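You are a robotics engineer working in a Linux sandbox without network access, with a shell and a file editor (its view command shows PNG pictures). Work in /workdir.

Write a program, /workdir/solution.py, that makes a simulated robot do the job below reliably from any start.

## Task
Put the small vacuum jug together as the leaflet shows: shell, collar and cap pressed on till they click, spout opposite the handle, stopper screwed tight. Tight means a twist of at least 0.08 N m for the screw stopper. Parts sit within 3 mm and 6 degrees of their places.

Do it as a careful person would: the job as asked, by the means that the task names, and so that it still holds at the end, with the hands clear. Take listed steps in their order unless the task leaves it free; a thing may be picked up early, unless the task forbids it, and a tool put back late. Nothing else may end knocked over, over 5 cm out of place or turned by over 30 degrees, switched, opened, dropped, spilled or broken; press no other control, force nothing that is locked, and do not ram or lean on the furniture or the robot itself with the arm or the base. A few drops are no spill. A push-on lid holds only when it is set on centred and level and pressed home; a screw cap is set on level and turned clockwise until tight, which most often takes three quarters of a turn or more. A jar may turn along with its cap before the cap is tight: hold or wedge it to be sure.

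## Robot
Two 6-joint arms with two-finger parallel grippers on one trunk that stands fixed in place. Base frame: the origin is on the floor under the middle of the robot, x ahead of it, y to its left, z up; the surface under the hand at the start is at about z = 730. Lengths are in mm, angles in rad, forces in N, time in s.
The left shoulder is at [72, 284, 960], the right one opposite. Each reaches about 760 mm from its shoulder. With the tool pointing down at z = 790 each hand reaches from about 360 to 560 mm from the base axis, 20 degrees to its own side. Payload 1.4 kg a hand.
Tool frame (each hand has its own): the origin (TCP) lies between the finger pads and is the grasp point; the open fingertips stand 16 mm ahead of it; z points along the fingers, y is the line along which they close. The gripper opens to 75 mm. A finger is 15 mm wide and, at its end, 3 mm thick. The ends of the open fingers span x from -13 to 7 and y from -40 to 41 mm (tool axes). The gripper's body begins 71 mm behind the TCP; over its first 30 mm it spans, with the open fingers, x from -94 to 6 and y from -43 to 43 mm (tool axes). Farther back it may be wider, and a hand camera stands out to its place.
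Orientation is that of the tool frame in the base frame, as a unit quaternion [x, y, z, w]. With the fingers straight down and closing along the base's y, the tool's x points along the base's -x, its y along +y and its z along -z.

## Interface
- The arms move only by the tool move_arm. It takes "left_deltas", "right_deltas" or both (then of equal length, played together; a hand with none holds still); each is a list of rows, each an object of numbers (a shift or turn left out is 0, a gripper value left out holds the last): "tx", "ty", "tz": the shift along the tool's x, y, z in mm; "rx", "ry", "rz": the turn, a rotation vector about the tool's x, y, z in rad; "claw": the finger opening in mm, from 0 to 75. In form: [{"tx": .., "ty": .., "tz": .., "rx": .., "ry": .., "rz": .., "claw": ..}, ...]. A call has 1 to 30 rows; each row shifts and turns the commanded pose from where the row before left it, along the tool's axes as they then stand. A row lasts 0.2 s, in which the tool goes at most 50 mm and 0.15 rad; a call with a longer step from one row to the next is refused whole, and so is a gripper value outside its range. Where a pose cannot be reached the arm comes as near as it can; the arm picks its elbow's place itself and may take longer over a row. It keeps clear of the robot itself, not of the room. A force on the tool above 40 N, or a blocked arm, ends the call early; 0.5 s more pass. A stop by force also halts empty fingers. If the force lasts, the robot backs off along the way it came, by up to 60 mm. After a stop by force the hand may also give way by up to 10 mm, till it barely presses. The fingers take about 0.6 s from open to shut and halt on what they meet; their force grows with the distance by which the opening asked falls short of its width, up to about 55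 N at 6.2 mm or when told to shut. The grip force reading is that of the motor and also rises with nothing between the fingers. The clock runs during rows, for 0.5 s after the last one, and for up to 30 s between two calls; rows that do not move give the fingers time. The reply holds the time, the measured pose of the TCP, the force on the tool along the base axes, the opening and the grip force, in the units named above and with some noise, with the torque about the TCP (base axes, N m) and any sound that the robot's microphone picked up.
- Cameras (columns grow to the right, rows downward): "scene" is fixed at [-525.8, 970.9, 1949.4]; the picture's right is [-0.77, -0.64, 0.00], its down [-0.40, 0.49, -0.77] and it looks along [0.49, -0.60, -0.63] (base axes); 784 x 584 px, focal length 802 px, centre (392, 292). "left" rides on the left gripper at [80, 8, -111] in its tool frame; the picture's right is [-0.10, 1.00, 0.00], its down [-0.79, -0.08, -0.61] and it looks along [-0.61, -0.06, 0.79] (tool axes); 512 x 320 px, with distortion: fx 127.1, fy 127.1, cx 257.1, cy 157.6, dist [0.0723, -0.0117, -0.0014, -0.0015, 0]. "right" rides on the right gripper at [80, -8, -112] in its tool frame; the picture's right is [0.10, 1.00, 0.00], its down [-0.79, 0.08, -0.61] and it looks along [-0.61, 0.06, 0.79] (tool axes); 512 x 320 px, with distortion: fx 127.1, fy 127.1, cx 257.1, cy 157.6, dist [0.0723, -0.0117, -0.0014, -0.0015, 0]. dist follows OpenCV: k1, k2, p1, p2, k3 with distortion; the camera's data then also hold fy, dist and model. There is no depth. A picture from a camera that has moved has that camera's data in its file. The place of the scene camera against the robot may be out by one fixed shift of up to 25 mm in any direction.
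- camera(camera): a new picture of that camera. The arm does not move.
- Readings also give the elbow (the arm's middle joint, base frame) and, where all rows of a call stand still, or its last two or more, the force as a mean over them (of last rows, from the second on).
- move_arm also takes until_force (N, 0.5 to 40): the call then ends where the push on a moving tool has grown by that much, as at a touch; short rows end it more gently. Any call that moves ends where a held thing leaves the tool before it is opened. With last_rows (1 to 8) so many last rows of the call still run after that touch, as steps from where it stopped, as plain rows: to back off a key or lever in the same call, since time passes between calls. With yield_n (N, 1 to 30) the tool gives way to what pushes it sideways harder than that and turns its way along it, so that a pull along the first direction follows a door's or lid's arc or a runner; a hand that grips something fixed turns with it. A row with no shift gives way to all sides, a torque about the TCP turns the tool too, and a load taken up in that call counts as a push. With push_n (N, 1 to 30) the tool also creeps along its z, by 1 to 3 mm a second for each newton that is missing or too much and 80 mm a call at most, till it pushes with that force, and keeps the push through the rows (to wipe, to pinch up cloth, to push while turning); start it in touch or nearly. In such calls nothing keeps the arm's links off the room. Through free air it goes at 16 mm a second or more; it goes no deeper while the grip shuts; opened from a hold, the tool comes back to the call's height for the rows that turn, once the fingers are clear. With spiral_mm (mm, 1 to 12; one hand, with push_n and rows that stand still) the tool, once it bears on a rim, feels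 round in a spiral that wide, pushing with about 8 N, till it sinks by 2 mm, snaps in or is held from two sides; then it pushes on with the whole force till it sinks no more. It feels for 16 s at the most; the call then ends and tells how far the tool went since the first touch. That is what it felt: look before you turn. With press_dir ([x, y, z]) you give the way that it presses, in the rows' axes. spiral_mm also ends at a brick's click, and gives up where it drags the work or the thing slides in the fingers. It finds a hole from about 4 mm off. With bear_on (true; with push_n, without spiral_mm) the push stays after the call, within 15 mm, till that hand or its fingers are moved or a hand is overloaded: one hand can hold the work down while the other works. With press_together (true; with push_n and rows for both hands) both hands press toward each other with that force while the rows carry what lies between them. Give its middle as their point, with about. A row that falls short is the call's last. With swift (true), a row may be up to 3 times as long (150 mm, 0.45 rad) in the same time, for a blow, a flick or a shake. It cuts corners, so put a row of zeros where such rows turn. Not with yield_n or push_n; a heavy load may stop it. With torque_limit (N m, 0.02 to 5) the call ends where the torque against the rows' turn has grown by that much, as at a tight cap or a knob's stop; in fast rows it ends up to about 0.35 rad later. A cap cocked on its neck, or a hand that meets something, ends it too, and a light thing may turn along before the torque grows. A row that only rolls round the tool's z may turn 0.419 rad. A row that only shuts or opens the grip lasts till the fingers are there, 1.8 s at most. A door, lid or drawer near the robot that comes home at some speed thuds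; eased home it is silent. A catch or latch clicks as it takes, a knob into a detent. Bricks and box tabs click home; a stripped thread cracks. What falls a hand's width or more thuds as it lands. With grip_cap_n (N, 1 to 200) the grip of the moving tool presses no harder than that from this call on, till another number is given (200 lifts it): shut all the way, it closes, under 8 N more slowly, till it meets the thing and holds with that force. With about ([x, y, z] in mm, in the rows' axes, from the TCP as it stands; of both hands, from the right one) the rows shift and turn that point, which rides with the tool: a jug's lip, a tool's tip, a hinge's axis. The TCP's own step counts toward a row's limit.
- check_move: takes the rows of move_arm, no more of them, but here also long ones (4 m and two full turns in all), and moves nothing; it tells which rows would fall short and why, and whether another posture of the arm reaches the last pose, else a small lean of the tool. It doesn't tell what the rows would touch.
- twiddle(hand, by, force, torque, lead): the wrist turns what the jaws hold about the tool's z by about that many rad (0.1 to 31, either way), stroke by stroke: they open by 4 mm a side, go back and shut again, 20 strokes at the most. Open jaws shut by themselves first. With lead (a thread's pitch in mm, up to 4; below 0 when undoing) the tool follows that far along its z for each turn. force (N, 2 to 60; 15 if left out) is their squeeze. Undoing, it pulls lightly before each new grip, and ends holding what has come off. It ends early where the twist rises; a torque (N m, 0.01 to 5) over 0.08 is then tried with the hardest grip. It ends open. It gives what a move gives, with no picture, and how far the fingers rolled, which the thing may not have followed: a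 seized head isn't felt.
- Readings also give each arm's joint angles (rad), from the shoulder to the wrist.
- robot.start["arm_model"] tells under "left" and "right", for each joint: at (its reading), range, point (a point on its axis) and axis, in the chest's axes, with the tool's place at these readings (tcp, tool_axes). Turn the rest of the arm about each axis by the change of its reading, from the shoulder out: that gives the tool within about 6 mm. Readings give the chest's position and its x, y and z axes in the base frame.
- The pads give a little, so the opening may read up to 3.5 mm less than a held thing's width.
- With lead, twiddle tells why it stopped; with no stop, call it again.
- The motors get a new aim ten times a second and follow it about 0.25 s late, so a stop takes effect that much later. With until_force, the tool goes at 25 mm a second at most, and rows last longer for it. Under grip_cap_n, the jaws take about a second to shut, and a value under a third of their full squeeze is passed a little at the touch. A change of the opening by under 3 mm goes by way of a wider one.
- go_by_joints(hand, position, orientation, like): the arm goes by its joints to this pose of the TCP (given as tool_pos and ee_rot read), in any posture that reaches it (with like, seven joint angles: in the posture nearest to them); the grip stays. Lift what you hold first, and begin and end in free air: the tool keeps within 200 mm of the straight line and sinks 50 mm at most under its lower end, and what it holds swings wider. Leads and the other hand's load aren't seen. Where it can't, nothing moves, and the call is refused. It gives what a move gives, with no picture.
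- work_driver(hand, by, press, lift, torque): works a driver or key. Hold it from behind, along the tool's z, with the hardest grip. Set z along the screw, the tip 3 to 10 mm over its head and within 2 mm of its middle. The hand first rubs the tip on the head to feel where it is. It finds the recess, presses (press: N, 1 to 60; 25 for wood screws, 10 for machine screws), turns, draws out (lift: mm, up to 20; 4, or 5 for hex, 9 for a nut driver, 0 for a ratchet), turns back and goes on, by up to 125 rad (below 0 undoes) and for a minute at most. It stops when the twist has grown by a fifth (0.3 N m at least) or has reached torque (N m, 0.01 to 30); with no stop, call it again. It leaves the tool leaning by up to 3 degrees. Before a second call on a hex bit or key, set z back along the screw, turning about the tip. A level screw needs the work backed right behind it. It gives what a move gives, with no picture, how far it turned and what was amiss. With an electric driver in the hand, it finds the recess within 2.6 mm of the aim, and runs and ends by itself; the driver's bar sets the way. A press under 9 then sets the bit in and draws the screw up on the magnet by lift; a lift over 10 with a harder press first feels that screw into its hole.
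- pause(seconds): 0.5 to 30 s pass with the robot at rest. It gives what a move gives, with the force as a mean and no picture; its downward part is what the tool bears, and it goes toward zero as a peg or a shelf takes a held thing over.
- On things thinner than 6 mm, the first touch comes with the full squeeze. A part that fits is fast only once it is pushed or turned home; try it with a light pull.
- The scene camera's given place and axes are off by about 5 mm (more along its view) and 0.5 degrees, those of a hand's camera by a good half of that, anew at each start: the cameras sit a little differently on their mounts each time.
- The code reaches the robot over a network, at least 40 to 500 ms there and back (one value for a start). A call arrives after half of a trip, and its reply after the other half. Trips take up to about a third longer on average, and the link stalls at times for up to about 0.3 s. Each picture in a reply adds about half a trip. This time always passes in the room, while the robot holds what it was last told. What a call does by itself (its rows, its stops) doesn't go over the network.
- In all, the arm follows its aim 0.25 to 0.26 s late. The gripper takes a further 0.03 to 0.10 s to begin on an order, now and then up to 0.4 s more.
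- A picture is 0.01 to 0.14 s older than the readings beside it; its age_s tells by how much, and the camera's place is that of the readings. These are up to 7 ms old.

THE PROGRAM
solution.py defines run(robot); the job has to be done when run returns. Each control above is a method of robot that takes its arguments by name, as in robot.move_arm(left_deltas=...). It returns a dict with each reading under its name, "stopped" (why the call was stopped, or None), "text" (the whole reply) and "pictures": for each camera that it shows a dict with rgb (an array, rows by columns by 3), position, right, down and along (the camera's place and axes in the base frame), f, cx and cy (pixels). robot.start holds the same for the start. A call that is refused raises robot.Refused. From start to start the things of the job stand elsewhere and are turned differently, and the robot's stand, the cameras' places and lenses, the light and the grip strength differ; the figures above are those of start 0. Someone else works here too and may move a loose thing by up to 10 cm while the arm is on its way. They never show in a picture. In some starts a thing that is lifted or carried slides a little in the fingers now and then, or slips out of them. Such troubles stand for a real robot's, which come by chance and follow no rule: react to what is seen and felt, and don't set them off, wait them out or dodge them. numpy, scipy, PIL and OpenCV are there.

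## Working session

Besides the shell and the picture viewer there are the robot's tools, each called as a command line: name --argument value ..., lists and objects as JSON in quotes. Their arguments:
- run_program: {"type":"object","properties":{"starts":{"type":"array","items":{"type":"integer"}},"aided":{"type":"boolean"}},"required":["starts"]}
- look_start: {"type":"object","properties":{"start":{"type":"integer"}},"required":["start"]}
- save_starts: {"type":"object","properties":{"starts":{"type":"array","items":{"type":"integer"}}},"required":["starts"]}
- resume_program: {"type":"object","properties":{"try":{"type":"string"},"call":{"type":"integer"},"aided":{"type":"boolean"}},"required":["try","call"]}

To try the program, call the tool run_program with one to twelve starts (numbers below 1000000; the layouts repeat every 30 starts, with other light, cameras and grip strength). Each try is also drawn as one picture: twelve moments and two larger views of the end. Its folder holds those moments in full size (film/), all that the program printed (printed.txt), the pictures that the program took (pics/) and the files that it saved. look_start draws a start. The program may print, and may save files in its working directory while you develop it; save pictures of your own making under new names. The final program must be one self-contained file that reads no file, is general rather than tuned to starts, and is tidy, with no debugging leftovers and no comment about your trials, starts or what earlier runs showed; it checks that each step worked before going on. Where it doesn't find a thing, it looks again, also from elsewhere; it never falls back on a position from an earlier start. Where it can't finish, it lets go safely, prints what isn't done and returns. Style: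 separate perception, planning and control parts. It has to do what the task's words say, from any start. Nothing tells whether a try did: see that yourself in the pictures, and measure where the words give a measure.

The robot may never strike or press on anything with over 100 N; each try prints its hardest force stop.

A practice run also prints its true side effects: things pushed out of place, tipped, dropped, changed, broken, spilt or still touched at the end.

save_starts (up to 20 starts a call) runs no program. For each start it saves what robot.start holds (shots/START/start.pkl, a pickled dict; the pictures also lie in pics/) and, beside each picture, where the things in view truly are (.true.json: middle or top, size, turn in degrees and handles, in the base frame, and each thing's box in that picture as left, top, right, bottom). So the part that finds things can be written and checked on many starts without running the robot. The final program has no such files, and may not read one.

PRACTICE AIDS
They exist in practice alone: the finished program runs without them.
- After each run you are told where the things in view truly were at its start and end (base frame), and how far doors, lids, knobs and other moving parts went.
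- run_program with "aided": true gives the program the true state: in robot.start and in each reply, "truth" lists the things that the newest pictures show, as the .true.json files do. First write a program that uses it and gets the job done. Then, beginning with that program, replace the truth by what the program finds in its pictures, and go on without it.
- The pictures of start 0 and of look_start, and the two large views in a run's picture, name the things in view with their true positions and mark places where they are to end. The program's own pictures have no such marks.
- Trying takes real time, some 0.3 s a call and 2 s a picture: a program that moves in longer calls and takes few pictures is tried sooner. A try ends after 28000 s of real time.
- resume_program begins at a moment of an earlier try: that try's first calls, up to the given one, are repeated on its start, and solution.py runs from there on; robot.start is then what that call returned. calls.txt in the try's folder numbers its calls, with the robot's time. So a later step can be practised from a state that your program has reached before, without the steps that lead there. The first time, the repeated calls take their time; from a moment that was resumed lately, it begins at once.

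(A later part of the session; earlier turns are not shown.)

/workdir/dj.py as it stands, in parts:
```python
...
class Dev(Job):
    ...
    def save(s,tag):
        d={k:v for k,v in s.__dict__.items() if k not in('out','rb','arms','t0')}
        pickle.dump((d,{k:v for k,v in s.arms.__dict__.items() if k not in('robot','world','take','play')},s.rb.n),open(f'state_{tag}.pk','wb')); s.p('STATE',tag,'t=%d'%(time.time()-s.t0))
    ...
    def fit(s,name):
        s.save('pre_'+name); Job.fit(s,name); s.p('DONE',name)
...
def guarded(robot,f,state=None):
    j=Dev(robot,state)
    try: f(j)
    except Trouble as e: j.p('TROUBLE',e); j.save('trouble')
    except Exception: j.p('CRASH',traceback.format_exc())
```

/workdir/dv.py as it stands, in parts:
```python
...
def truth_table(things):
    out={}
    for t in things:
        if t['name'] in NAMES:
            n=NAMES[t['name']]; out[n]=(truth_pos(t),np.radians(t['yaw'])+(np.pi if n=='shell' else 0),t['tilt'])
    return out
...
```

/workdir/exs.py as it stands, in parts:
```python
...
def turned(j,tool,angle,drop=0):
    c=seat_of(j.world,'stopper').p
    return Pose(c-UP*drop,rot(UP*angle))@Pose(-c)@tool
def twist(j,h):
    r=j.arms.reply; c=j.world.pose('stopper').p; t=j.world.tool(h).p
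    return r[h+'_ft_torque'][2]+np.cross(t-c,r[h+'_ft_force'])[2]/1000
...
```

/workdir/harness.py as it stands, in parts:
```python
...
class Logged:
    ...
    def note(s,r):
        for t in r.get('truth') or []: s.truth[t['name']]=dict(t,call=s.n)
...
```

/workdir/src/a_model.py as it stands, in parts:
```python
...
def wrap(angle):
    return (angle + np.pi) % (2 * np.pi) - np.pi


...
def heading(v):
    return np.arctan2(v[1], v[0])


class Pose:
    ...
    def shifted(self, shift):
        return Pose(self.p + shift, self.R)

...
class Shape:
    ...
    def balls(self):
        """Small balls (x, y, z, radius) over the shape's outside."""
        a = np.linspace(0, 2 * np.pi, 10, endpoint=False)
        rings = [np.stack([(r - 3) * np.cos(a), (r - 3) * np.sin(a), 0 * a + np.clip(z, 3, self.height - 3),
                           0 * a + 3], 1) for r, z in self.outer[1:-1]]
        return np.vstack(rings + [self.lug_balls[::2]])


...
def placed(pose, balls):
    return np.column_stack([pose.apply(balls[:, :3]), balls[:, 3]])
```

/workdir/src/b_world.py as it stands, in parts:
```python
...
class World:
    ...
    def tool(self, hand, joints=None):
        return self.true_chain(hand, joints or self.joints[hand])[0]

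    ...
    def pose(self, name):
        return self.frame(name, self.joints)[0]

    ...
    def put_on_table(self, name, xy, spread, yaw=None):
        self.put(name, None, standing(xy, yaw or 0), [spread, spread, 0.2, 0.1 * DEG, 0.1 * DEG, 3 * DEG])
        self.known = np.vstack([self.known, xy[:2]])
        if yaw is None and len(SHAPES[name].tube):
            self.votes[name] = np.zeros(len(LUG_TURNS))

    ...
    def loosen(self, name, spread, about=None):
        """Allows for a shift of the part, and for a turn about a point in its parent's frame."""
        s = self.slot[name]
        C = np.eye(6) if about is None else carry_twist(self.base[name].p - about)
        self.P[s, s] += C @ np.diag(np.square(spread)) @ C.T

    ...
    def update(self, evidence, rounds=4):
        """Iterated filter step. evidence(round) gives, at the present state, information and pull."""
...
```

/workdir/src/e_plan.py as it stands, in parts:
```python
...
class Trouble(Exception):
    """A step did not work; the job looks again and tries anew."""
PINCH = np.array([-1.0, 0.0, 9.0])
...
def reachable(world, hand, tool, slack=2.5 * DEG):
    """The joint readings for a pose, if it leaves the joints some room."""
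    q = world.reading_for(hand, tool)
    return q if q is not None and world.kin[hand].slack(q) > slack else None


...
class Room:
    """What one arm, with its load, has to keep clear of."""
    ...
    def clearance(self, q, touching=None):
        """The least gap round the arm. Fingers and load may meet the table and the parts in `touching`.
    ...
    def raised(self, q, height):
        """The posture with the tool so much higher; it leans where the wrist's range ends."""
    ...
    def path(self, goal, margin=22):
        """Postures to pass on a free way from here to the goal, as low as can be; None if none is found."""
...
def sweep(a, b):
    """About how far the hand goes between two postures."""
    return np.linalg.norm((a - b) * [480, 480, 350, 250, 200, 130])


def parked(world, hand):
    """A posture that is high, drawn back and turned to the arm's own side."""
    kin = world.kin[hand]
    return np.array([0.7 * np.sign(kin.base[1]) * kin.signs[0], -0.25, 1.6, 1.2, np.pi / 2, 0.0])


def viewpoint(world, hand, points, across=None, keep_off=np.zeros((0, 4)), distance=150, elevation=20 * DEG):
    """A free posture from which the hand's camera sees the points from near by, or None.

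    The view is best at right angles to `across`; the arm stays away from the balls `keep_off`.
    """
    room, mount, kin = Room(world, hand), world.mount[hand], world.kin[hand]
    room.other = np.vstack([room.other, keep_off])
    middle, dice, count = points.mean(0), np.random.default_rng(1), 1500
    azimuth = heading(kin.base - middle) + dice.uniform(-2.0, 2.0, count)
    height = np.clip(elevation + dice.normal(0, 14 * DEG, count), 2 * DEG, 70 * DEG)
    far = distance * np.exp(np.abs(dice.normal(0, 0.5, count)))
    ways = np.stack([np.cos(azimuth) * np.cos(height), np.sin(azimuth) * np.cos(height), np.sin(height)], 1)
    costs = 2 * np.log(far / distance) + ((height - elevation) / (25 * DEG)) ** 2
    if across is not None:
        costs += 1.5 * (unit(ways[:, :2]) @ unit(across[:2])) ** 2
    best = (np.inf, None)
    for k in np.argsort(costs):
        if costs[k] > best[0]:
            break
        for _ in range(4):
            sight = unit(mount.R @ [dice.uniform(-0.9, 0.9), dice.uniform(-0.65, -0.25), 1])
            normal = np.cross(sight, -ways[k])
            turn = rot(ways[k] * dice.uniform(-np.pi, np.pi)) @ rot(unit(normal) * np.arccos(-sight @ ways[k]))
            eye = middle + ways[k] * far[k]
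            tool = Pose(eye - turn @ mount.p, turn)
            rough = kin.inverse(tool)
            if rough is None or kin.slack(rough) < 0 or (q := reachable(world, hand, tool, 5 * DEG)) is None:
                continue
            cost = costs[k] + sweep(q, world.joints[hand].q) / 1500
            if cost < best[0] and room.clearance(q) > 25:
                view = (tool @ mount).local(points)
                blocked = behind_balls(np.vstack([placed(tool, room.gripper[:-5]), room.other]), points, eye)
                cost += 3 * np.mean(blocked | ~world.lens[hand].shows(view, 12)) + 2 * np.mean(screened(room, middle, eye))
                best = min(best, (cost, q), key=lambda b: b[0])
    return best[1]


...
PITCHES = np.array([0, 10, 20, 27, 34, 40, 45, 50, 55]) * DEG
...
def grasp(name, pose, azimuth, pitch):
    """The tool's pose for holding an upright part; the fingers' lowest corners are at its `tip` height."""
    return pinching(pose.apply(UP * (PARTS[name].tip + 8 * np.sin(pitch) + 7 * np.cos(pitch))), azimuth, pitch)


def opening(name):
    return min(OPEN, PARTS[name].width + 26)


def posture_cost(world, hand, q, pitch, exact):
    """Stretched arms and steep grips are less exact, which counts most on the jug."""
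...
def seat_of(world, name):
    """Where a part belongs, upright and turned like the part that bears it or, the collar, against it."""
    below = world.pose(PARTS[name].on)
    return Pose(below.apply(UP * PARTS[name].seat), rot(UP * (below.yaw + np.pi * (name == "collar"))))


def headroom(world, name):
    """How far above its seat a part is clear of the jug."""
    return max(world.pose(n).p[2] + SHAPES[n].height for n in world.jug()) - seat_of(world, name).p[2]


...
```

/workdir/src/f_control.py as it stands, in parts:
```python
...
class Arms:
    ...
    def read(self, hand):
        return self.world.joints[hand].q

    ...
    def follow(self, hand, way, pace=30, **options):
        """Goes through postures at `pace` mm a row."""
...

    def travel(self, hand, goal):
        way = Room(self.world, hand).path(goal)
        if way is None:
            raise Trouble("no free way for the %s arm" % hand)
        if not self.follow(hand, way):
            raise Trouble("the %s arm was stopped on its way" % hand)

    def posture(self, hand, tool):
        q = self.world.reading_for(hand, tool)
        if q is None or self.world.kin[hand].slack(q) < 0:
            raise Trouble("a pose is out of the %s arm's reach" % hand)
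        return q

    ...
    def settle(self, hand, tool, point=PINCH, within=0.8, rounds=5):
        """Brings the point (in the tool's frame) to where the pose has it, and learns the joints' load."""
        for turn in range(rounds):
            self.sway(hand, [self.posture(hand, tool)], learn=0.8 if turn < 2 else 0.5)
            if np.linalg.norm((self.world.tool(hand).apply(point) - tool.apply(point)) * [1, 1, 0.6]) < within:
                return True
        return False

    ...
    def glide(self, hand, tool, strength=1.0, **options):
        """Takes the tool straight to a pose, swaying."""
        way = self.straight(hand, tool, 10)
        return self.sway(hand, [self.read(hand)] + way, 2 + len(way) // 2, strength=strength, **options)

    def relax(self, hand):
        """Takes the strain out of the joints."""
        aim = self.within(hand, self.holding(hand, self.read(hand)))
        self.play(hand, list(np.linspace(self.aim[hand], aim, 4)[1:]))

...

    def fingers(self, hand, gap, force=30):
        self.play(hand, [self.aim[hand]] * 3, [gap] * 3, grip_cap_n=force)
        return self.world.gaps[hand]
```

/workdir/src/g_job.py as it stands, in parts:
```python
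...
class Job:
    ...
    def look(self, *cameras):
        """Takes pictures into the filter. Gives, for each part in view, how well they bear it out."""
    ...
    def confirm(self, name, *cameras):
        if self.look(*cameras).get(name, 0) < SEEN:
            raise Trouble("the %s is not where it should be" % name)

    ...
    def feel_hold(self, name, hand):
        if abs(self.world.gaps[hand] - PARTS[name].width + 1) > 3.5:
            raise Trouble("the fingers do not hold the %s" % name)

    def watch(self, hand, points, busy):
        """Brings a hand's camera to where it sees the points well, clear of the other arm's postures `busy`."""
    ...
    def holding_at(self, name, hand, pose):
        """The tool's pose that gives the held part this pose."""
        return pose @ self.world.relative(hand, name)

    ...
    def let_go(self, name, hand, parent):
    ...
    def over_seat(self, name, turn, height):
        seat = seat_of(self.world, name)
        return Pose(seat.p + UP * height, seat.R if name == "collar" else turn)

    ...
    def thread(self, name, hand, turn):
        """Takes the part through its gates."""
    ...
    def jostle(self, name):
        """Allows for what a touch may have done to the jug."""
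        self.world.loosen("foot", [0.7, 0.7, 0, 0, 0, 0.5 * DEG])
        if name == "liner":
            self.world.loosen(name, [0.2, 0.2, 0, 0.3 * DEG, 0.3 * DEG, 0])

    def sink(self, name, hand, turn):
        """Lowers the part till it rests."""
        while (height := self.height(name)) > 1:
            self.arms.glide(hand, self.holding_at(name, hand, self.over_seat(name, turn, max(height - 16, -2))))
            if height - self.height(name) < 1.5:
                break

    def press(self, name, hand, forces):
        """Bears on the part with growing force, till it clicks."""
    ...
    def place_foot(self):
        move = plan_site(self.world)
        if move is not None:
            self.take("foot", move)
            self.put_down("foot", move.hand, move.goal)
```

```bash
cd /workdir && cat src/g_job.py dj.py dv.py build.py exs.py
```

```text
# ======================================================================================
# Job
# ======================================================================================

SEEN = 0.3
SEARCH = [(0, 0), (0, 0)] + [r * np.array([np.cos(2.4 * k), np.sin(2.4 * k)]) for k, r in enumerate(np.linspace(0.7, 2.4, 10))]


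class Job:
    """The leaflet's steps."""

    def __init__(self, robot):
        self.world = World(robot.start)
        self.arms = Arms(robot, self.world)
        self.pictures = []

    # ---- looking

    def look(self, *cameras):
        """Takes pictures into the filter. Gives, for each part in view, how well they bear it out."""
        support = {}
        for camera in cameras:
            self.pictures = self.pictures[-7:] + [self.arms.picture(camera)]
            for name, (value, _) in fit_picture(self.world, self.pictures[-1], list(self.world.parent)).items():
                support[name] = max(value, support.get(name, 0))
        return support

    def confirm(self, name, *cameras):
        if self.look(*cameras).get(name, 0) < SEEN:
            raise Trouble("the %s is not where it should be" % name)

    def check_hold(self, name, hand, *cameras, slide=1.0):
        """Measures anew how the part lies in the fingers."""
        self.feel_hold(name, hand)
        self.world.loosen(name, slide * np.array([1, 0.1, 1, 0.3 * DEG, 1.2 * DEG, 0.3 * DEG]), PINCH)
        self.confirm(name, hand, *cameras)

    def feel_hold(self, name, hand):
        if abs(self.world.gaps[hand] - PARTS[name].width + 1) > 3.5:
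            raise Trouble("the fingers do not hold the %s" % name)

    def watch(self, hand, points, busy):
        """Brings a hand's camera to where it sees the points well, clear of the other arm's postures `busy`."""
        world, other = self.world, OTHER[hand]
        keep_off = np.vstack([world.arm_balls(other, Joints(q), OPEN) for q in busy])
        across = (world.tool(other, Joints(busy[-1])) @ world.mount[other]).p - points.mean(0)
        q = viewpoint(world, hand, points, across, keep_off, 125 + 0.55 * np.ptp(points[:, 2]))
        if q is not None:
            self.arms.travel(hand, q)

    # ---- moving

    def go(self, hand, goal, then=()):
        """Travels to a posture; the other arm first makes room for it and for the postures `then`."""
        world, other = self.world, OTHER[hand]
        load = Room(world, hand).load
        mine = np.vstack([np.vstack([world.arm_balls(hand, Joints(q), OPEN), placed(world.tool(hand, Joints(q)), load)])
                          for q in [*np.linspace(self.arms.read(hand), goal, 5)[1:], *then]])
        if ball_gap(mine, world.arm_balls(other)) < 35:
            self.park(other)
        self.arms.travel(hand, goal)

    def park(self, hand):
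        if sweep(self.arms.read(hand), parked(self.world, hand)) > 30:
            self.arms.travel(hand, parked(self.world, hand))

    def holding_at(self, name, hand, pose):
        """The tool's pose that gives the held part this pose."""
        return pose @ self.world.relative(hand, name)

    # ---- handling

    def take(self, name, move):
        world, arms, hand = self.world, self.arms, move.hand

        def at(lift=0.0):
            return grasp(name, world.pose(name), move.azimuth, move.pitch).shifted(UP * lift)

        q = arms.posture(hand, at())
        arms.fingers(hand, opening(name))
        self.go(hand, Room(world, hand).raised(q, SHAPES[name].height - PARTS[name].tip + 30), [q])
        self.confirm(name, hand)
        arms.line(hand, at(9))
        arms.settle(hand, at(6), rounds=1)
        self.confirm(name, hand)
        arms.settle(hand, at(), within=1.2)
        arms.fingers(hand, 0)
        self.feel_hold(name, hand)
        tool, pose = world.tool(hand), world.pose(name)
        aside = tool.local(pose.apply(UP * PARTS[name].tip))[1] * tool.R[:, 1]
        world.put(name, hand, pose.shifted(-aside), [0.3, 0.6, 0.3, 0.2 * DEG, 0.2 * DEG, 0.2 * DEG])
        world.loosen(name, [1.2, 0, 1.2, 0.7 * DEG, 1.2 * DEG, 0.7 * DEG], PINCH)
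        arms.weight[hand] = PARTS[name].weight
        arms.follow(hand, [Room(world, hand).raised(arms.read(hand), 28)], 6)
        self.check_hold(name, hand)

    def let_go(self, name, hand, parent):
        world, arms = self.world, self.arms
        arms.weight[hand] = 0
        arms.relax(hand)
        pose = world.pose(name)
        arms.fingers(hand, opening(name))
        world.put(name, parent, pose, [1.5, 1.5, 2, 2 * DEG, 2 * DEG, 3 * DEG])
        room, q = Room(world, hand), arms.read(hand)
        arms.follow(hand, [room.raised(q, h) for h in np.linspace(0, SHAPES[name].height - PARTS[name].tip + 28, 5)[1:]], 7)

    def put_down(self, name, hand, goal):
        """Stands the held part on the table."""
        arms = self.arms
        q = arms.posture(hand, self.holding_at(name, hand, goal))
        self.go(hand, Room(self.world, hand).raised(q, 28), [q])
        self.check_hold(name, hand, slide=3)
        arms.settle(hand, self.holding_at(name, hand, goal.shifted(UP * 12)), within=2.5)
        for _ in range(3):
            arms.glide(hand, self.holding_at(name, hand, goal.shifted(-2 * UP)))
            if self.world.pose(name).p[2] < TABLE + 1:
                break
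        self.let_go(name, hand, None)
        self.world.put_on_table(name, self.world.pose(name).p, self.world.pose(name).yaw, 2)
        self.confirm(name, hand)

    # ---- setting a part on the jug

    def over_seat(self, name, turn, height):
        seat = seat_of(self.world, name)
        return Pose(seat.p + UP * height, seat.R if name == "collar" else turn)

    def height(self, name):
        return self.world.pose(name).p[2] - seat_of(self.world, name).p[2]

    def past(self, name, gate):
        """From the gate to the part's point that has to pass it."""
        own, other, level = gate
        return self.world.pose(name).apply(UP * own) - self.world.pose(other).apply(UP * level)

    def bring(self, name, hand, turn):
        """Holds the part over the jug, with the other hand's camera looking on."""
        world, arms = self.world, self.arms
        clear = headroom(world, name) + 14
        high, low = (arms.posture(hand, self.holding_at(name, hand, self.over_seat(name, turn, h))) for h in (clear, 0))
        self.go(hand, high, [low])
        self.feel_hold(name, hand)
        seat = seat_of(world, name).p
        ends = [seat + UP * z for z in (0, min(clear, 30) + SHAPES[name].height)]
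        self.watch(OTHER[hand], np.vstack([end + 28 * np.vstack([np.eye(3)[:2], -np.eye(3)[:2]]) for end in ends]), [high, low])
        self.check_hold(name, hand, OTHER[hand], slide=3)
        if self.past(name, PARTS[name].gates[0])[2] > 20:
            arms.settle(hand, self.holding_at(name, hand, self.over_seat(name, turn, clear - 4)), world.relative(name, hand).p, 1.5)

    def tap(self, name, hand, turn, gate, offset, free, look):
        """Aims the part at a gate from a little above, and dips it in."""
        world, arms = self.world, self.arms
        own, other, level = gate

        def start():
            goal = self.over_seat(name, turn, 0)
            goal.p = world.pose(other).apply(UP * level) + np.append(offset, -own)
            return arms.dipped(hand, arms.posture(hand, self.holding_at(name, hand, goal)), -7)

        def miss():
            _, points, axes = world.true_chain(hand, world.joints[hand])
            course = np.cross(axes[1], world.pose(name).apply(UP * own) - points[1])
            away = self.past(name, gate)
            return np.linalg.norm((away - course * away[2] / course[2])[:2] - offset) + max(0, abs(away[2] - 7) - 4)

        if self.past(name, gate)[2] > 12:
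            arms.glide(hand, world.tool(hand, Joints(start())))
        elif self.past(name, gate)[2] < 3:
            arms.dip(hand, self.past(name, gate)[2] - 6)
        if look:
            arms.sway(hand, [start()], learn=0.6 * free)
            self.check_hold(name, hand, OTHER[hand])
        for turn_no in range(8):
            if miss() < (0.4 if free else 0.8) + 0.06 * turn_no:
                break
            arms.sway(hand, [start()], learn=0.45 if free else 0.2)
        for _ in range(2):
            arms.dip(hand, self.past(name, gate)[2] + 6)
            if self.past(name, gate)[2] < -3:
                break

    def thread(self, name, hand, turn):
        """Takes the part through its gates."""
        gates = PARTS[name].gates
        misses = dict.fromkeys(gates, 0)
        while ahead := [gate for gate in gates if self.past(name, gate)[2] > -3]:
            gate = ahead[0]
            if misses[gate] == len(SEARCH):
                raise Trouble("the %s does not go on the %s" % (name, gate[1]))
            if misses[gate]:
                self.jostle(gate[1])
            self.tap(name, hand, turn, gate, np.array(SEARCH[misses[gate]]), gate is gates[0], gate is gates[0] or misses[gate])
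            self.feel_hold(name, hand)
            misses[gate] += 1

    def jostle(self, name):
        """Allows for what a touch may have done to the jug."""
        self.world.loosen("foot", [0.7, 0.7, 0, 0, 0, 0.5 * DEG])
        if name == "liner":
            self.world.loosen(name, [0.2, 0.2, 0, 0.3 * DEG, 0.3 * DEG, 0])

    def sink(self, name, hand, turn):
        """Lowers the part till it rests."""
        while (height := self.height(name)) > 1:
            self.arms.glide(hand, self.holding_at(name, hand, self.over_seat(name, turn, max(height - 16, -2))))
            if height - self.height(name) < 1.5:
                break

    def press(self, name, hand, forces):
        """Bears on the part with growing force, till it clicks."""
        arms, q = self.arms, self.arms.read(hand)
        per_newton = arms.strain(hand, self.world.pose(name).p, -UP)
        for before, force in zip((0,) + forces, forces):
            if arms.heard:
                break
            arms.sway(hand, [q + per_newton * before, q + per_newton * force], 2, strength=1.1)

    def set_on(self, name, hand, turn):
        part = PARTS[name]
        self.bring(name, hand, turn)
        self.arms.heard.clear()
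        self.thread(name, hand, turn)
        self.sink(name, hand, turn)
        if part.clicks:
            self.press(name, hand, (4, 8, 12, 16, 21, 26))
            if not self.arms.heard:
                raise Trouble("the %s did not click" % name)
        elif self.height(name) > 1.5:
            self.press(name, hand, (3,))
        self.let_go(name, hand, part.on)
        self.jostle(None)
        self.check_seat(name, hand, OTHER[hand])

    def check_seat(self, name, *cameras):
        """Makes sure that the part sits in its place, and from then on takes it to be there."""
        world, part = self.world, PARTS[name]
        self.confirm(name, *cameras)
        pose, seat = world.pose(name), seat_of(world, name)
        if np.linalg.norm(pose.p - seat.p) > 3.5 or pose.tilt > 4 * DEG:
            raise Trouble("the %s does not sit in its place" % name)
        world.put(name, part.on, Pose(np.append((pose.p + seat.p)[:2] / 2, seat.p[2]), rot(UP * pose.yaw)),
                  [0.7, 0.7, 0.3, 0.4 * DEG, 0.4 * DEG, 2 * DEG])

    def fit(self, name):
        for _ in range(3):
            move, last = plan_move(self.world, name)
            self.take(name, move)
            if last:
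                return self.set_on(name, move.hand, move.goal.R)
            self.put_down(name, move.hand, move.goal)
        raise Trouble("the %s cannot be brought to the jug" % name)

    def place_foot(self):
        move = plan_site(self.world)
        if move is not None:
            self.take("foot", move)
            self.put_down("foot", move.hand, move.goal)
"""dev harness round Job: logging, truth boot, saved states"""
from dv import *
from S import *
import harness, pickle, sys, traceback, os, time
def fmt(v): return '['+' '.join('%.1f'%x for x in v)+']'
class Dev(Job):
    def __init__(s,robot,state=None):
        s.out=open('out.txt','w',buffering=1); s.t0=time.time()
        if state is None: s.rb=harness.Logged(robot); Job.__init__(s,s.rb)
        else:
            d,arms,n=pickle.load(open(state,'rb')); s.rb=harness.Logged(robot,n); s.__dict__.update(d); s.world.__dict__.setdefault('votes',{}); s.arms=Arms(s.rb,s.world); s.arms.__dict__.update(arms)
        A=s.arms; take=A.take
        def logged(reply):
            n=len(A.heard); r=take(reply); s.line(r,A.heard[n:]); return r
        A.take=logged; play=A.play
        def played(hand,*a,**k): s.hand=hand; return play(hand,*a,**k)
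        A.play=played; s.hand='left'
        fp=S.__dict__.setdefault('_fit',S.fit_picture)
        def fitted(W,pic,names):
            v=fp(W,pic,names)
            if W is s.world:
                s.p('  look',pic.camera,' '.join('%s %.2f/%.1f'%(n[:4],*x) for n,x in v.items() if x[0]<.3 or W.parent.get(n) or n in('foot',getattr(s,'name',''))),s.held(),s.truth_of(getattr(s,'name','')))
                cv2.imwrite(f'o_{s.rb.n:03d}_{pic.camera}.jpg',overlay(W,pic,3 if pic.camera!='scene' else 2)[...,::-1])
            return v
        S.fit_picture=fitted
    def p(s,*a): print('[%d]'%s.rb.n,*a,file=s.out)
    def truth_of(s,name):
        t=[t for t in s.rb.truth.values() if NAMES.get(t['name'])==name and t['call']==s.rb.n]
        if not t or name not in s.world.parent: return ''
        t=t[0]; P=s.world.pose(name); c=P.apply([{'shell':22,'collar':8.5}.get(name,0),0,SHAPES[name].height/2])
        return '| true %s z%d-%d t%d err %s'%(fmt(t['centre'][:2]),*t['foot_top_z'],t['tilt'],fmt(c-t['centre']))+(' yaw %d err %.1f%s'%(t['yaw'],wrap(P.yaw-(t['yaw']+180*(name=='shell'))*DEG)/DEG,'?'*(name in s.world.votes)) if name in('shell','collar') else '')
    def held(s):
        W=s.world; o=''
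        for n,p in W.parent.items():
            if p in HANDS or n==getattr(s,'name','') and p:
                P=W.pose(n)
                if PARTS[n].on in W.parent and np.linalg.norm((P.p-seat_of(W,n).p)[:2])<25: o+=' off%s lean%s'%(fmt(P.p-seat_of(W,n).p),fmt(P.R[:2,2]/DEG))
                if p in HANDS and sys._getframe(1).f_code.co_name=='fitted': r=W.relative(n,p).inv(); o+=' pinch%s'%fmt(r.apply(PINCH))
        return o
    def line(s,r,heard):
        f=sys._getframe(2); names=[]
        while f:
            if '/src/' in f.f_code.co_filename and f.f_code.co_name not in('play','run','fit','set_on','follow'): names.append(f.f_code.co_name)
            f=f.f_back
        h=s.hand; s.p('/'.join(names[:3][::-1]),h[0],s.held() or fmt(s.world.tool(h).apply(PINCH)),'F',fmt(r[h+'_ft_force']),'gap',r[h+'_finger_gap'],'STOP '+r['stopped'] if r['stopped'] else '','HEARD %s'%heard if heard else '')
    def save(s,tag):
        d={k:v for k,v in s.__dict__.items() if k not in('out','rb','arms','t0')}
        pickle.dump((d,{k:v for k,v in s.arms.__dict__.items() if k not in('robot','world','take','play')},s.rb.n),open(f'state_{tag}.pk','wb')); s.p('STATE',tag,'t=%d'%(time.time()-s.t0))
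    def take(s,name,move):
        s.name=name; s.p('MOVE',name,move.hand,'pitch %d az %d'%(move.pitch/DEG,wrap(move.azimuth)/DEG),fmt(s.world.pose(name).p),'->',fmt(move.goal.p)); Job.take(s,name,move)
    def fit(s,name):
        s.save('pre_'+name); Job.fit(s,name); s.p('DONE',name)
    def boot(s):
        W,A=s.world,s.arms
        def fill():
            for n,(p,y,t) in truth_table(s.rb.truth.values()).items():
                if n not in W.parent: W.put_on_table(n,p[:2],3)
        fill()
        for c in ('scene','left','right'): S.fit_picture(W,W.stamp(Picture(c,s.rb.start['pictures'][c])),list(W.parent))
        mid=np.mean([W.pose(n).p for n in W.parent],0)
        for h in HANDS: s.park(h)
        s.look('scene'); fill()
        for h in HANDS:
            b=W.kin[h].base; az=heading(mid-b)
            for r,da,dz,pt,z in ((330,0,-.8,15,980),(400,-.3,.8,25,980),(300,.3,0,0,950)):
                a=az+da; q=reachable(W,h,pinching(np.r_[b[:2]+r*np.array([np.cos(a),np.sin(a)]),z],a+dz,pt*DEG))
                if q is None: continue
                A.travel(h,q); s.look(h); fill()
            s.park(h)
def guarded(robot,f,state=None):
    j=Dev(robot,state)
    try: f(j)
    except Trouble as e: j.p('TROUBLE',e); j.save('trouble')
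    except Exception: j.p('CRASH',traceback.format_exc())
import build, numpy as np, cv2, pickle
S=build.load()
from devlib import sheet, load_start
from geo import NAMES, truth_pos
np.set_printoptions(suppress=True,linewidth=200,precision=2)
def truth_table(things):
    out={}
    for t in things:
        if t['name'] in NAMES:
            n=NAMES[t['name']]; out[n]=(truth_pos(t),np.radians(t['yaw'])+(np.pi if n=='shell' else 0),t['tilt'])
    return out
def read_pose(r,h): return S.Pose(r[h+'_tool_pos'],S.Rotation.from_quat(r[h+'_ee_rot']).as_matrix())
def overlay(W,pic,scale=2,balls=False,names=None,crop=None):
    im=cv2.resize(pic.rgb,None,fx=scale,fy=scale,interpolation=cv2.INTER_CUBIC)
    for o in S.outlines(W,pic,names if names is not None else list(W.parent)):
        for (u,v),w in zip((o.pixels+.5)*scale-.5,o.weights):
            cv2.circle(im,(int(round(u)),int(round(v))),0 if scale<4 else 1,(0,255,0) if w>.7 else (0,255,255),-1)
    if balls:
        cam=pic.frame[0]; h,w=pic.rgb.shape[:2]
        u,v=np.meshgrid(np.arange(w),np.arange(h)); px=np.stack([u,v],-1).reshape(-1,1,2).astype('f4')
        K=np.array([[pic.focal[0],0,pic.centre[0]],[0,pic.focal[1],pic.centre[1]],[0,0,1]])
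        xy=cv2.undistortPoints(px,K,pic.dist).reshape(-1,2); P=cam.apply(np.c_[xy,np.ones(len(xy))]*3000)
        m=np.concatenate([S.behind_balls(pic.arms,p,cam.p) for p in np.array_split(P,20)]).reshape(h,w)
        m=cv2.resize(m.astype('u1'),None,fx=scale,fy=scale,interpolation=cv2.INTER_NEAREST)
        cv2.drawContours(im,cv2.findContours(m,cv2.RETR_LIST,cv2.CHAIN_APPROX_NONE)[0],-1,(255,0,255),1)
    if crop is not None: im=im[crop[1]*scale:crop[3]*scale,crop[0]*scale:crop[2]*scale]
    return im
def side_view(W,pic,name,pose=None,px=4,draw=True,span=None):
    """picture warped onto the vertical plane through the part's axis that faces the camera"""
    S.outlines(W,pic,[]); cam=pic.frame[0]; P=pose or pic.poses[name]; sh=S.SHAPES[name]; eye=P.local(cam.p)
    a=S.unit(eye*[1,1,0]); r=np.cross(S.UP,a); w,z0,z1=span or (sh.radius+8,-12,sh.height+14)
    x=np.arange(-w,w,1/px); z=np.arange(z1,z0,-1/px)
    X=P.apply(x[None,:,None]*r+z[:,None,None]*S.UP)
    im=cv2.remap(pic.rgb,pic.project(cam.local(X)).astype('f4'),None,cv2.INTER_CUBIC)
    im=(255*np.clip(im/max(np.percentile(im,99),60),0,1)**.8).astype('u1')
    if draw:
        pts=sh.body_outline(eye,3)[0]; t=(eye@a)/((eye-pts)@a); Q=eye+(pts-eye)*t[:,None]
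        for u,v in zip((Q@r+w)*px,(z1-Q[:,2])*px): cv2.circle(im,(int(round(u)),int(round(v))),0,(0,255,0),-1)
    for zz in range(int(z0/10)*10,int(z1),10): cv2.putText(im,str(zz),(0,int((z1-zz)*px)+4),0,.3,(255,0,0))
    return im,np.degrees(np.arctan2(eye[2]-sh.height/2,np.hypot(*eye[:2]))),np.linalg.norm(eye-S.UP*sh.height/2)
def replay(run,cb=None):
    from harness import read_log
    L=read_log(f'/workdir/runs/{run}/log.pk') if not run.startswith('006') else pickle.load(open(f'/workdir/runs/{run}/log.pkl','rb'))
    W=S.World(L[0][2]); pics=[]; seen={}
    for i,(k,a,r) in enumerate(L):
        for n,(p,y,t) in truth_table(r.get('truth') or []).items():
            if t: W.forget(n)
            elif n not in W.parent or np.linalg.norm(p-seen[n])>4: W.put_on_table(n,p[:2],2); seen[n]=p
        if 'left_tool_pos' in r and i:
            for h in S.HANDS: W.note_tool(h,read_pose(r,h)); W.gaps[h]=r[h+'_finger_gap']
        for c,d in (r.get('pictures') or {}).items():
            pic=W.stamp(S.Picture(c,d)); v=S.fit_picture(W,pic,list(W.parent)); S.outlines(W,pic,[])
            pics.append((i,pic,v,{n:pic.frame[0].inv()@p for n,p in pic.poses.items()}))
            if cb: cb(W,i,pic,v)
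    return W,pics
import sys,glob
def source(): return ''.join(open(f).read() for f in sorted(glob.glob('/workdir/src/[a-z]_*.py')))
def load():
    import types
    m=types.ModuleType('S'); sys.modules['S']=m
    for f in sorted(glob.glob('/workdir/src/[a-z]_*.py')): exec(compile(open(f).read(),f,'exec'),m.__dict__)
    return m
if __name__=='__main__':
    open('/workdir/solution.py','w').write(source())
from dj import *
def turned(j,tool,angle,drop=0):
    c=seat_of(j.world,'stopper').p
    return Pose(c-UP*drop,rot(UP*angle))@Pose(-c)@tool
def twist(j,h):
    r=j.arms.reply; c=j.world.pose('stopper').p; t=j.world.tool(h).p
    return r[h+'_ft_torque'][2]+np.cross(t-c,r[h+'_ft_force'])[2]/1000
def tr(j,*names):
    o=''
    for t in j.rb.truth.values():
        n=NAMES.get(t['name'])
        if n in (names or ('foot','shell','collar','stopper')): o+=' %s(%d,%d z%d-%d y%d t%d)'%(n[:4],*t['centre'][:2],*t['foot_top_z'],t['yaw'],t['tilt'])
    return o
```

```bash
cd /workdir && cat solution.py && ls v | head -50 && tail -15 runs/032_start15/out.txt && cat harness.py
```

```text
import sys; sys.path.insert(0,'/workdir')
from exs import *
def go(j):
    W,A=j.world,j.arms; n='stopper'; h='right'; A.heard.clear()
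    def at(az,z): return grasp(n,seat_of(W,n).shifted(UP*z),az,10*DEG)
    mid=heading(seat_of(W,n).p-W.kin[h].base); z=5.5; az=heading(-W.tool(h).R[:,0]); total=90
    for stroke in range(3):
        A.fingers(h,70); A.follow(h,[A.posture(h,at(a,z)) for a in np.linspace(az,mid+80*DEG,10)],20); az=mid+80*DEG
        W.put(n,'collar',seat_of(W,n).shifted(UP*z),[.5,.5,2,.3*DEG,.3*DEG,1*DEG]); j.look(h,OTHER[h]); z=j.height(n)
        A.settle(h,at(az,z)); A.fingers(h,0); j.save('s%d'%stroke); y0=j.rb.truth['steel shell']['yaw']
        for k in range(8):
            A.follow(h,[A.posture(h,at(az-d*DEG,z-1.5-.15*k)) for d in (5,10,15,20)],8); az-=20*DEG; total+=20
            j.p('#turn',total,'z %.1f twist %.2f'%(W.tool(h).apply(PINCH)[2],twist(j,h)),'lag6 %.2f'%((A.aim[h]-A.read(h))[5]/DEG),A.heard,tr(j,'foot','shell','stopper'))
            if abs(j.rb.truth['steel shell']['yaw']-y0)>25: j.save('tight'); return
        z-=1
def run(robot): guarded(robot,go,'/workdir/runs/027_start15/state_turned.pk')
1.txt
2.txt
a.png
b.png
collar_views.pk
g1.txt
g2.txt
p0.txt
p1.txt
rec.pk
sc0.png
sc12.png
sc18.png
sc24.png
sc6.png
side.pk
[371] #turn 430 z 932.0 twist 0.08 lag6 0.46 []  foot(345,-4 z730-753 y148 t0) shel(324,2 z742-890 y-17 t0) stop(345,-4 z911-938 y-24 t0)
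[372]  r  off[0.3 -0.3 1.8] lean[0.1 0.0] F [1.2 2.5 3.0] gap 52.9  
[372] #turn 450 z 931.5 twist 0.09 lag6 0.54 []  foot(345,-4 z730-753 y148 t0) shel(324,2 z742-890 y-17 t0) stop(345,-4 z910-938 y-44 t0)
[373]  r  off[0.3 -0.3 1.8] lean[0.1 0.0] F [3.0 3.2 5.2] gap 52.9  
[373] #turn 470 z 931.3 twist 0.05 lag6 0.20 []  foot(345,-4 z730-753 y148 t0) shel(324,2 z742-890 y-17 t0) stop(345,-4 z910-937 y-64 t0)
[374]  r  off[0.3 -0.3 1.8] lean[0.1 0.0] F [3.4 2.9 5.0] gap 52.9  
[374] #turn 490 z 930.9 twist 0.06 lag6 0.55 []  foot(345,-4 z730-753 y148 t0) shel(324,2 z742-890 y-17 t0) stop(345,-4 z910-937 y-84 t0)
[375]  r  off[0.3 -0.3 1.8] lean[0.1 0.0] F [0.2 1.0 3.4] gap 52.9  
[375] #turn 510 z 930.6 twist 0.10 lag6 0.32 []  foot(345,-4 z730-753 y148 t0) shel(324,2 z742-890 y-17 t0) stop(345,-4 z910-937 y-104 t0)
[376]  r  off[0.3 -0.3 1.8] lean[0.1 0.0] F [-3.0 -3.1 0.0] gap 52.9  
[376] #turn 530 z 930.5 twist 0.08 lag6 0.31 []  foot(345,-4 z730-753 y148 t0) shel(324,2 z742-890 y-17 t0) stop(345,-4 z910-937 y-124 t0)
[377]  r  off[0.3 -0.3 1.8] lean[0.1 0.0] F [-2.1 -1.7 0.0] gap 52.9  
[377] #turn 550 z 930.4 twist 0.13 lag6 0.87 []  foot(345,-4 z730-753 y148 t0) shel(324,2 z742-890 y-17 t0) stop(345,-4 z909-936 y-144 t0)
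[378]  r  off[0.3 -0.3 1.8] lean[0.1 0.0] F [-1.8 -2.3 -0.3] gap 52.9  
[378] #turn 570 z 929.9 twist 0.35 lag6 1.87 []  foot(345,-3 z730-753 y144 t0) shel(324,5 z742-890 y-22 t0) stop(345,-3 z909-936 y-162 t0)
"""dev wrapper: logs every call for offline study"""
import pickle, zlib, numpy as np, time
class Logged:
    def __init__(s,robot,first=0):
        s.robot=robot; s.start=robot.start; s.Refused=robot.Refused; s.n=first; s.f=open('log.pk','wb'); s.dump('start',{},robot.start); s.truth={}; s.note(robot.start)
    def dump(s,k,a,r): pickle.dump((k,a,r),s.f); s.f.flush()
    def note(s,r):
        for t in r.get('truth') or []: s.truth[t['name']]=dict(t,call=s.n)
    def __getattr__(s,k):
        def call(**a):
            r=getattr(s.robot,k)(**a); s.n+=1; s.dump(k,a,r); s.note(r); return r
        return call
def read_log(path):
    out=[]
    with open(path,'rb') as f:
        while True:
            try: out.append(pickle.load(f))
            except Exception: return out
```

View /workdir/start0/pics/000_scene.png

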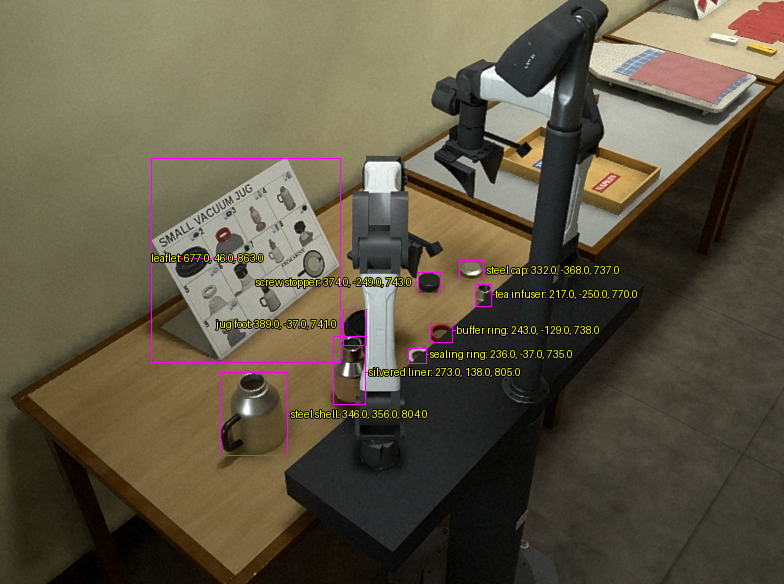

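```bash
cd /workdir && cat runs/*/out.txt | grep -o "HEARD.*" | sort | uniq -c; cat runs/*/out.txt | grep -o "STOP.*" | sort | uniq -c | sort -rn | head; ls runs/032_start15 | head -30; grep -v "^\[.*look" runs/022_start15/out.txt | awk '{print $2}' | sort | uniq -c | sort -rn | head -40; grep STATE runs/022_start15/out.txt
```

```text
      2 HEARD ['pop']
      3 HEARD ['snap']
calls.txt
film
film.png
log.pk
o_331_right.jpg
o_332_left.jpg
o_350_right.jpg
o_351_left.jpg
o_365_right.jpg
o_366_left.jpg
out.txt
pics
printed.txt
solution.py
state_s0.pk
state_s1.pk
state_s2.pk
     34 thread/tap/sway
     25 take/settle/sway
     24 thread/tap/dip
     12 take/fingers
     10 take/go/travel
      9 sink/glide/sway
      9 bring/watch/travel
      9 bring/go/travel
      7 STATE
      7 MOVE
      6 travel
      6 tap/glide/sway
      6 take/line
      6 take
      6 let_go/relax
      6 let_go/fingers
      6 let_go
      6 DONE
      5 go/park/travel
      4 park/travel
      2 put_down/settle/sway
      2 put_down/glide/sway
      2 press/sway
      2 place_foot/take/fingers
      2 bring/settle/sway
      1 put_down/let_go/relax
      1 put_down/let_go/fingers
      1 put_down/go/travel
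      1 place_foot/take/line
      1 place_foot/take
      1 place_foot/put_down/let_go
[37] STATE pre_buffer t=57
[68] STATE pre_liner t=106
[111] STATE pre_shell t=184
[178] STATE pre_seal t=313
[206] STATE pre_collar t=365
[238] STATE pre_infuser t=431
[275] STATE pre_stopper t=504
```

```bash
cd /workdir && python - <<'EOF'
import re
p='src/e_plan.py'; s=open(p).read()
s=s.replace('''def viewpoint(world, hand, points, across=None, keep_off=np.zeros((0, 4)), distance=150, elevation=20 * DEG):
    """A free posture from which the hand's camera sees the points from near by, or None.
''','''def viewpoints(world, hand, points, across=None, keep_off=np.zeros((0, 4)), distance=150, elevation=20 * DEG):
    """A few free postures from which the hand's camera sees the points from near by, the best first.
''')
s=s.replace('''    best = (np.inf, None)
    for k in np.argsort(costs):
        if costs[k] > best[0]:
            break''','''    best = [(np.inf, None)] * 4
    for k in np.argsort(costs):
        if costs[k] > best[-1][0]:
            break''')
s=s.replace('''            if cost < best[0] and room.clearance(q) > 25:''','''            if cost < best[-1][0] and room.clearance(q) > 25:''')
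s=s.replace('''                best = min(best, (cost, q), key=lambda b: b[0])
    return best[1]
''','''                best = sorted(best + [(cost, q)], key=lambda b: b[0])[:-1]
    return [q for _, q in best if q is not None]
''')
s+='''

def plan_strokes(world):
    """The hand, the pitch and the widest clockwise run of azimuths with which the stopper can be turned."""
    seat, best = seat_of(world, "stopper"), (np.inf, None)
    for hand in HANDS:
        room = Room(world, hand, opening("stopper"), other=False)
        azimuths = heading(seat.p - world.kin[hand].base) + np.arange(80, -81, -10) * DEG
        for pitch in PITCHES:
            tools = [grasp("stopper", seat, azimuth, pitch) for azimuth in azimuths]
            ways = [reachable(world, hand, tool, 4 * DEG) for tool in tools]
            free = [q is not None and reachable(world, hand, tool.shifted(UP * 12)) is not None
                    and room.clearance(q, world.jug()) > 8 for q, tool in zip(ways, tools)]
            for good, run in itertools.groupby(range(len(free)), free.__getitem__):
                run = list(run)
                if good and len(run) > 4:
                    cost = np.mean([posture_cost(world, hand, ways[k], pitch, True) for k in run]) + 40 / len(run)
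                    best = min(best, (cost, (hand, pitch, azimuths[run])), key=lambda b: b[0])
    if best[1] is None:
        raise Trouble("no arm can turn the stopper")
    return best[1]
'''
open(p,'w').write(s)

p='src/f_control.py'; s=open(p).read()
s=s.replace('''    def travel(self, hand, goal):
        way = Room(self.world, hand).path(goal)
        if way is None:
            raise Trouble("no free way for the %s arm" % hand)
        if not self.follow(hand, way):
            raise Trouble("the %s arm was stopped on its way" % hand)
''','''    def travel(self, hand, goal, margins=(22,)):
        """Goes to a posture if there is a free way to it."""
        room = Room(self.world, hand)
        way = next(filter(None, (room.path(goal, margin) for margin in margins)), None)
        if way is not None and not self.follow(hand, way):
            raise Trouble("the %s arm was stopped on its way" % hand)
        return way is not None
''')
s=s.replace('''    def fingers(self''','''    def twist(self, hand, axis):
        """The torque (N m) that resists a clockwise turn about an upright axis through a point."""
        lever = (self.world.tool(hand).p - axis) / 1000
        return self.reply[hand + "_ft_torque"][2] + np.cross(lever, self.reply[hand + "_ft_force"])[2]

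    def fingers(self''')
open(p,'w').write(s)

p='src/g_job.py'; s=open(p).read()
s=s.replace('''        q = viewpoint(world, hand, points, across, keep_off, 125 + 0.55 * np.ptp(points[:, 2]))
        if q is not None:
            self.arms.travel(hand, q)
''','''        any(self.arms.travel(hand, q) for q in viewpoints(world, hand, points, across, keep_off, 125 + 0.55 * np.ptp(points[:, 2])))

    def watch_seat(self, name, hand, busy):
        seat, ring = seat_of(self.world, name).p, 28 * np.vstack([np.eye(3)[:2], -np.eye(3)[:2]])
        top = np.clip(headroom(self.world, name) + 14, 0, 30) + SHAPES[name].height
        self.watch(hand, np.vstack([seat + ring, seat + ring + UP * top]), busy)

    def inspect(self, name):
        """Looks at a part from near by till its handle or spout is found."""
        world, across = self.world, None
        for _ in range(3):
            if name not in world.votes:
                return
            points = placed(world.pose(name), SHAPES[name].balls())[:, :3]
            hand = min(HANDS, key=lambda h: np.linalg.norm(points.mean(0) - world.kin[h].base))
            self.park(OTHER[hand])
            any(self.arms.travel(hand, q) for q in viewpoints(world, hand, points, across, distance=190, elevation=60 * DEG))
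            self.confirm(name, hand)
            across = (world.tool(hand) @ world.mount[hand]).p - points.mean(0)
        if name in world.votes:
            raise Trouble("it is not clear which way the %s is turned" % name)
''')
s=s.replace('''            self.park(other)
        self.arms.travel(hand, goal)

    def park(self, hand):
        if sweep(self.arms.read(hand), parked(self.world, hand)) > 30:
            self.arms.travel(hand, parked(self.world, hand))
''','''            self.park(other)
        if not self.arms.travel(hand, goal):
            self.park(other)
            if not self.arms.travel(hand, goal, (22, 12, 6)):
                raise Trouble("no free way for the %s arm" % hand)

    def park(self, hand):
        if sweep(self.arms.read(hand), parked(self.world, hand)) > 30:
            self.arms.travel(hand, parked(self.world, hand), (22, 12, 6))
''')
s=s.replace('''[0.3, 0.6, 0.3, 0.2 * DEG, 0.2 * DEG, 0.2 * DEG])
        world.loosen(name, [1.2, 0, 1.2, 0.7 * DEG, 1.2 * DEG, 0.7 * DEG], PINCH)''','''[0.3, 0.6, 0.3, 0.2 * DEG, 0.2 * DEG, 1.5 * DEG])
        world.loosen(name, [1.2, 0, 1.2, 0.7 * DEG, 1.2 * DEG, 0.7 * DEG], PINCH)''')
s=s.replace("self.world.pose(name).p, self.world.pose(name).yaw, 2)","self.world.pose(name).p, 2, self.world.pose(name).yaw)")
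s=s.replace('''        seat = seat_of(world, name).p
        ends = [seat + UP * z for z in (0, min(clear, 30) + SHAPES[name].height)]
        self.watch(OTHER[hand], np.vstack([end + 28 * np.vstack([np.eye(3)[:2], -np.eye(3)[:2]]) for end in ends]), [high, low])
''','''        self.watch_seat(name, OTHER[hand], [high, low])
''')
s=s.replace('''    def sink(self, name, hand, turn):
        """Lowers the part till it rests."""
        while (height := self.height(name)) > 1:
            self.arms.glide(hand, self.holding_at(name, hand, self.over_seat(name, turn, max(height - 16, -2))))
''','''    def sink(self, name, hand, turn, level=-2):
        """Lowers the part till it rests, or to a level above its seat."""
        while (height := self.height(name)) > level + 3:
            self.arms.glide(hand, self.holding_at(name, hand, self.over_seat(name, turn, max(height - 16, level))))
''')
s=s.replace('''            if arms.heard:
                break''','''            if "snap" in arms.heard:
                break''')
s=s.replace('''        self.sink(name, hand, turn)
        if part.clicks:
            self.press(name, hand, (4, 8, 12, 16, 21, 26))
            if not self.arms.heard:''','''        if name == "stopper":
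            return self.start_thread(hand, turn)
        self.sink(name, hand, turn)
        if part.clicks:
            self.press(name, hand, (4, 8, 12, 16, 21, 26))
            if "snap" not in self.arms.heard:''')
s=s.replace('''    def check_seat(self, name, *cameras):''','''    def start_thread(self, hand, turn):
        """Lets the stopper go just above its thread, on which it centres itself."""
        self.sink("stopper", hand, turn, THREAD + 4.5)
        self.let_go("stopper", hand, "collar")
        self.check_thread(THREAD, hand, OTHER[hand])

    def check_thread(self, height, *cameras):
        """Measures how high the stopper stands on its thread."""
        world, seat = self.world, seat_of(self.world, "stopper")
        world.put("stopper", "collar", seat.shifted(UP * height), [0.8, 0.8, 2, 1.5 * DEG, 1.5 * DEG, 0])
        self.confirm("stopper", *cameras)
        if world.pose("stopper").tilt > 4 * DEG or self.height("stopper") > THREAD + 2.5:
            raise Trouble("the stopper does not sit on its thread")
        return self.height("stopper")

    def stroke(self, hand, pitch, azimuths, height):
        """Grips the stopper and turns it through the azimuths. Gives the twist felt at each step."""
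        world, arms, twists = self.world, self.arms, []

        def at(azimuth, level):
            return grasp("stopper", seat_of(world, "stopper").shifted(UP * level), azimuth, pitch)

        arms.settle(hand, at(azimuths[0], height))
        arms.fingers(hand, 0)
        self.feel_hold("stopper", hand)
        for pair in zip(azimuths[:-1:2], azimuths[2::2]):
            level = max(height - (azimuths[0] - pair[1]) * THREAD_PITCH / (2 * np.pi), 0) - 1.5
            arms.follow(hand, [arms.posture(hand, at(a, level)) for a in np.linspace(*pair, 5)[1:]], 8)
            twists.append(arms.twist(hand, world.pose("stopper").p))
        arms.relax(hand)
        arms.fingers(hand, opening("stopper"))
        return twists

    def screw(self):
        """Screws the stopper down stroke by stroke, till the whole jug turns along with it."""
        world, arms = self.world, self.arms
        hand, pitch, azimuths = plan_strokes(world)

        def postures(run, level):
            return [arms.posture(hand, grasp("stopper", seat_of(world, "stopper").shifted(UP * level), a, pitch)) for a in run]

        busy = postures(azimuths, THREAD)
        arms.fingers(hand, opening("stopper"))
        self.go(hand, Room(world, hand).raised(busy[0], 40), busy)
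        self.watch_seat("stopper", OTHER[hand], busy[::2] + [busy[len(busy) // 2]])
        height = self.check_thread(self.height("stopper"), hand, OTHER[hand])
        arms.follow(hand, busy[:1], 8)
        left = THREAD / THREAD_PITCH * 2 * np.pi
        for _ in range(20):
            run = azimuths[:1 + 2 * min(int(np.ceil((max(left, 0) + 30 * DEG) / (20 * DEG))), (len(azimuths) - 1) // 2)]
            twists, yaw = self.stroke(hand, pitch, run, height), world.pose("shell").yaw
            left -= run[0] - run[-1]
            arms.follow(hand, postures(run[::-1], height + 2), 20)
            self.jostle(None)
            if left < 90 * DEG:
                world.loosen("foot", [2, 2, 0, 0, 0, 0])
                world.votes.update(shell=np.zeros(len(LUG_TURNS)), collar=np.zeros(len(LUG_TURNS)))
            height = self.check_thread(max(left, 0) * THREAD_PITCH / (2 * np.pi), hand, OTHER[hand])
            self.note(left, twists, height, wrap(world.pose("shell").yaw - yaw))
            if height < 2 and wrap(world.pose("shell").yaw - yaw) < -8 * DEG:
                break
        else:
            raise Trouble("the stopper does not get tight")
        arms.follow(hand, [Room(world, hand).raised(arms.read(hand), 40)], 8)
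        self.check_seat("stopper", hand, OTHER[hand])

    def check_seat(self, name, *cameras):''')
s=s.replace('''        for _ in range(3):
            move, last = plan_move''','''        for needed in {"shell": ("shell", "collar"), "collar": ("collar",)}.get(name, ()):
            self.inspect(needed)
        for _ in range(3):
            move, last = plan_move''')
open(p,'w').write(s)

p='dj.py'; s=open(p).read()
s=s.replace('''    def boot(s):''','''    def note(s,left,twists,height,turn):
        s.p('#stroke left %d'%(left/DEG),' '.join('%.2f'%t for t in twists),'h %.1f turned %.1f'%(height,turn/DEG),list(s.world.votes),s.tr('shell','collar','stopper'))
    def tr(s,*names):
        o=''
        for t in s.rb.truth.values():
            n=NAMES.get(t['name'])
            if n and (not names or n in names): o+=' %s(%d,%d z%d-%d y%d t%d)'%(n[:4],*t['centre'][:2],*t['foot_top_z'],t['yaw'],t['tilt'])
        return o
    def resync(s):
        """dev stand-in for the detector"""
        W=s.world; moved=False
        for n,(p,y,t) in truth_table(s.rb.truth.values()).items():
            if n in W.parent and W.parent[n] is None and not t and np.linalg.norm((p-W.pose(n).p)[:2])>12: W.put_on_table(n,p[:2],3); s.p('RESYNC',n); moved=True
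        return moved
    def step(s,n):
        for k in range(3):
            try: return s.place_foot() if n=='foot' else s.fit(n)
            except Trouble as e:
                s.p('trouble',e)
                if any(p in HANDS for p in s.world.parent.values()): raise
                s.look('scene')
                if not s.resync(): raise
    def boot(s):''')
s=s.replace("except Trouble as e: j.p('TROUBLE',e); j.save('trouble')","except Trouble as e: j.p('TROUBLE',e,j.tr(getattr(j,'name',''))); j.save('trouble')")
open(p,'w').write(s)
EOF
cat > solution.py <<'EOF'
import sys; sys.path.insert(0,'/workdir')
from dj import *
def go(j):
    j.boot()
    for n in PARTS:
        j.step(n)
        if n=='stopper': j.save('pre_screw'); j.screw()
    for h in HANDS: j.park(h)
    j.look('scene'); j.p('END',j.tr())
def run(robot): guarded(robot,go)
EOF
python -c "import dj"
```

```text
(no output)
```

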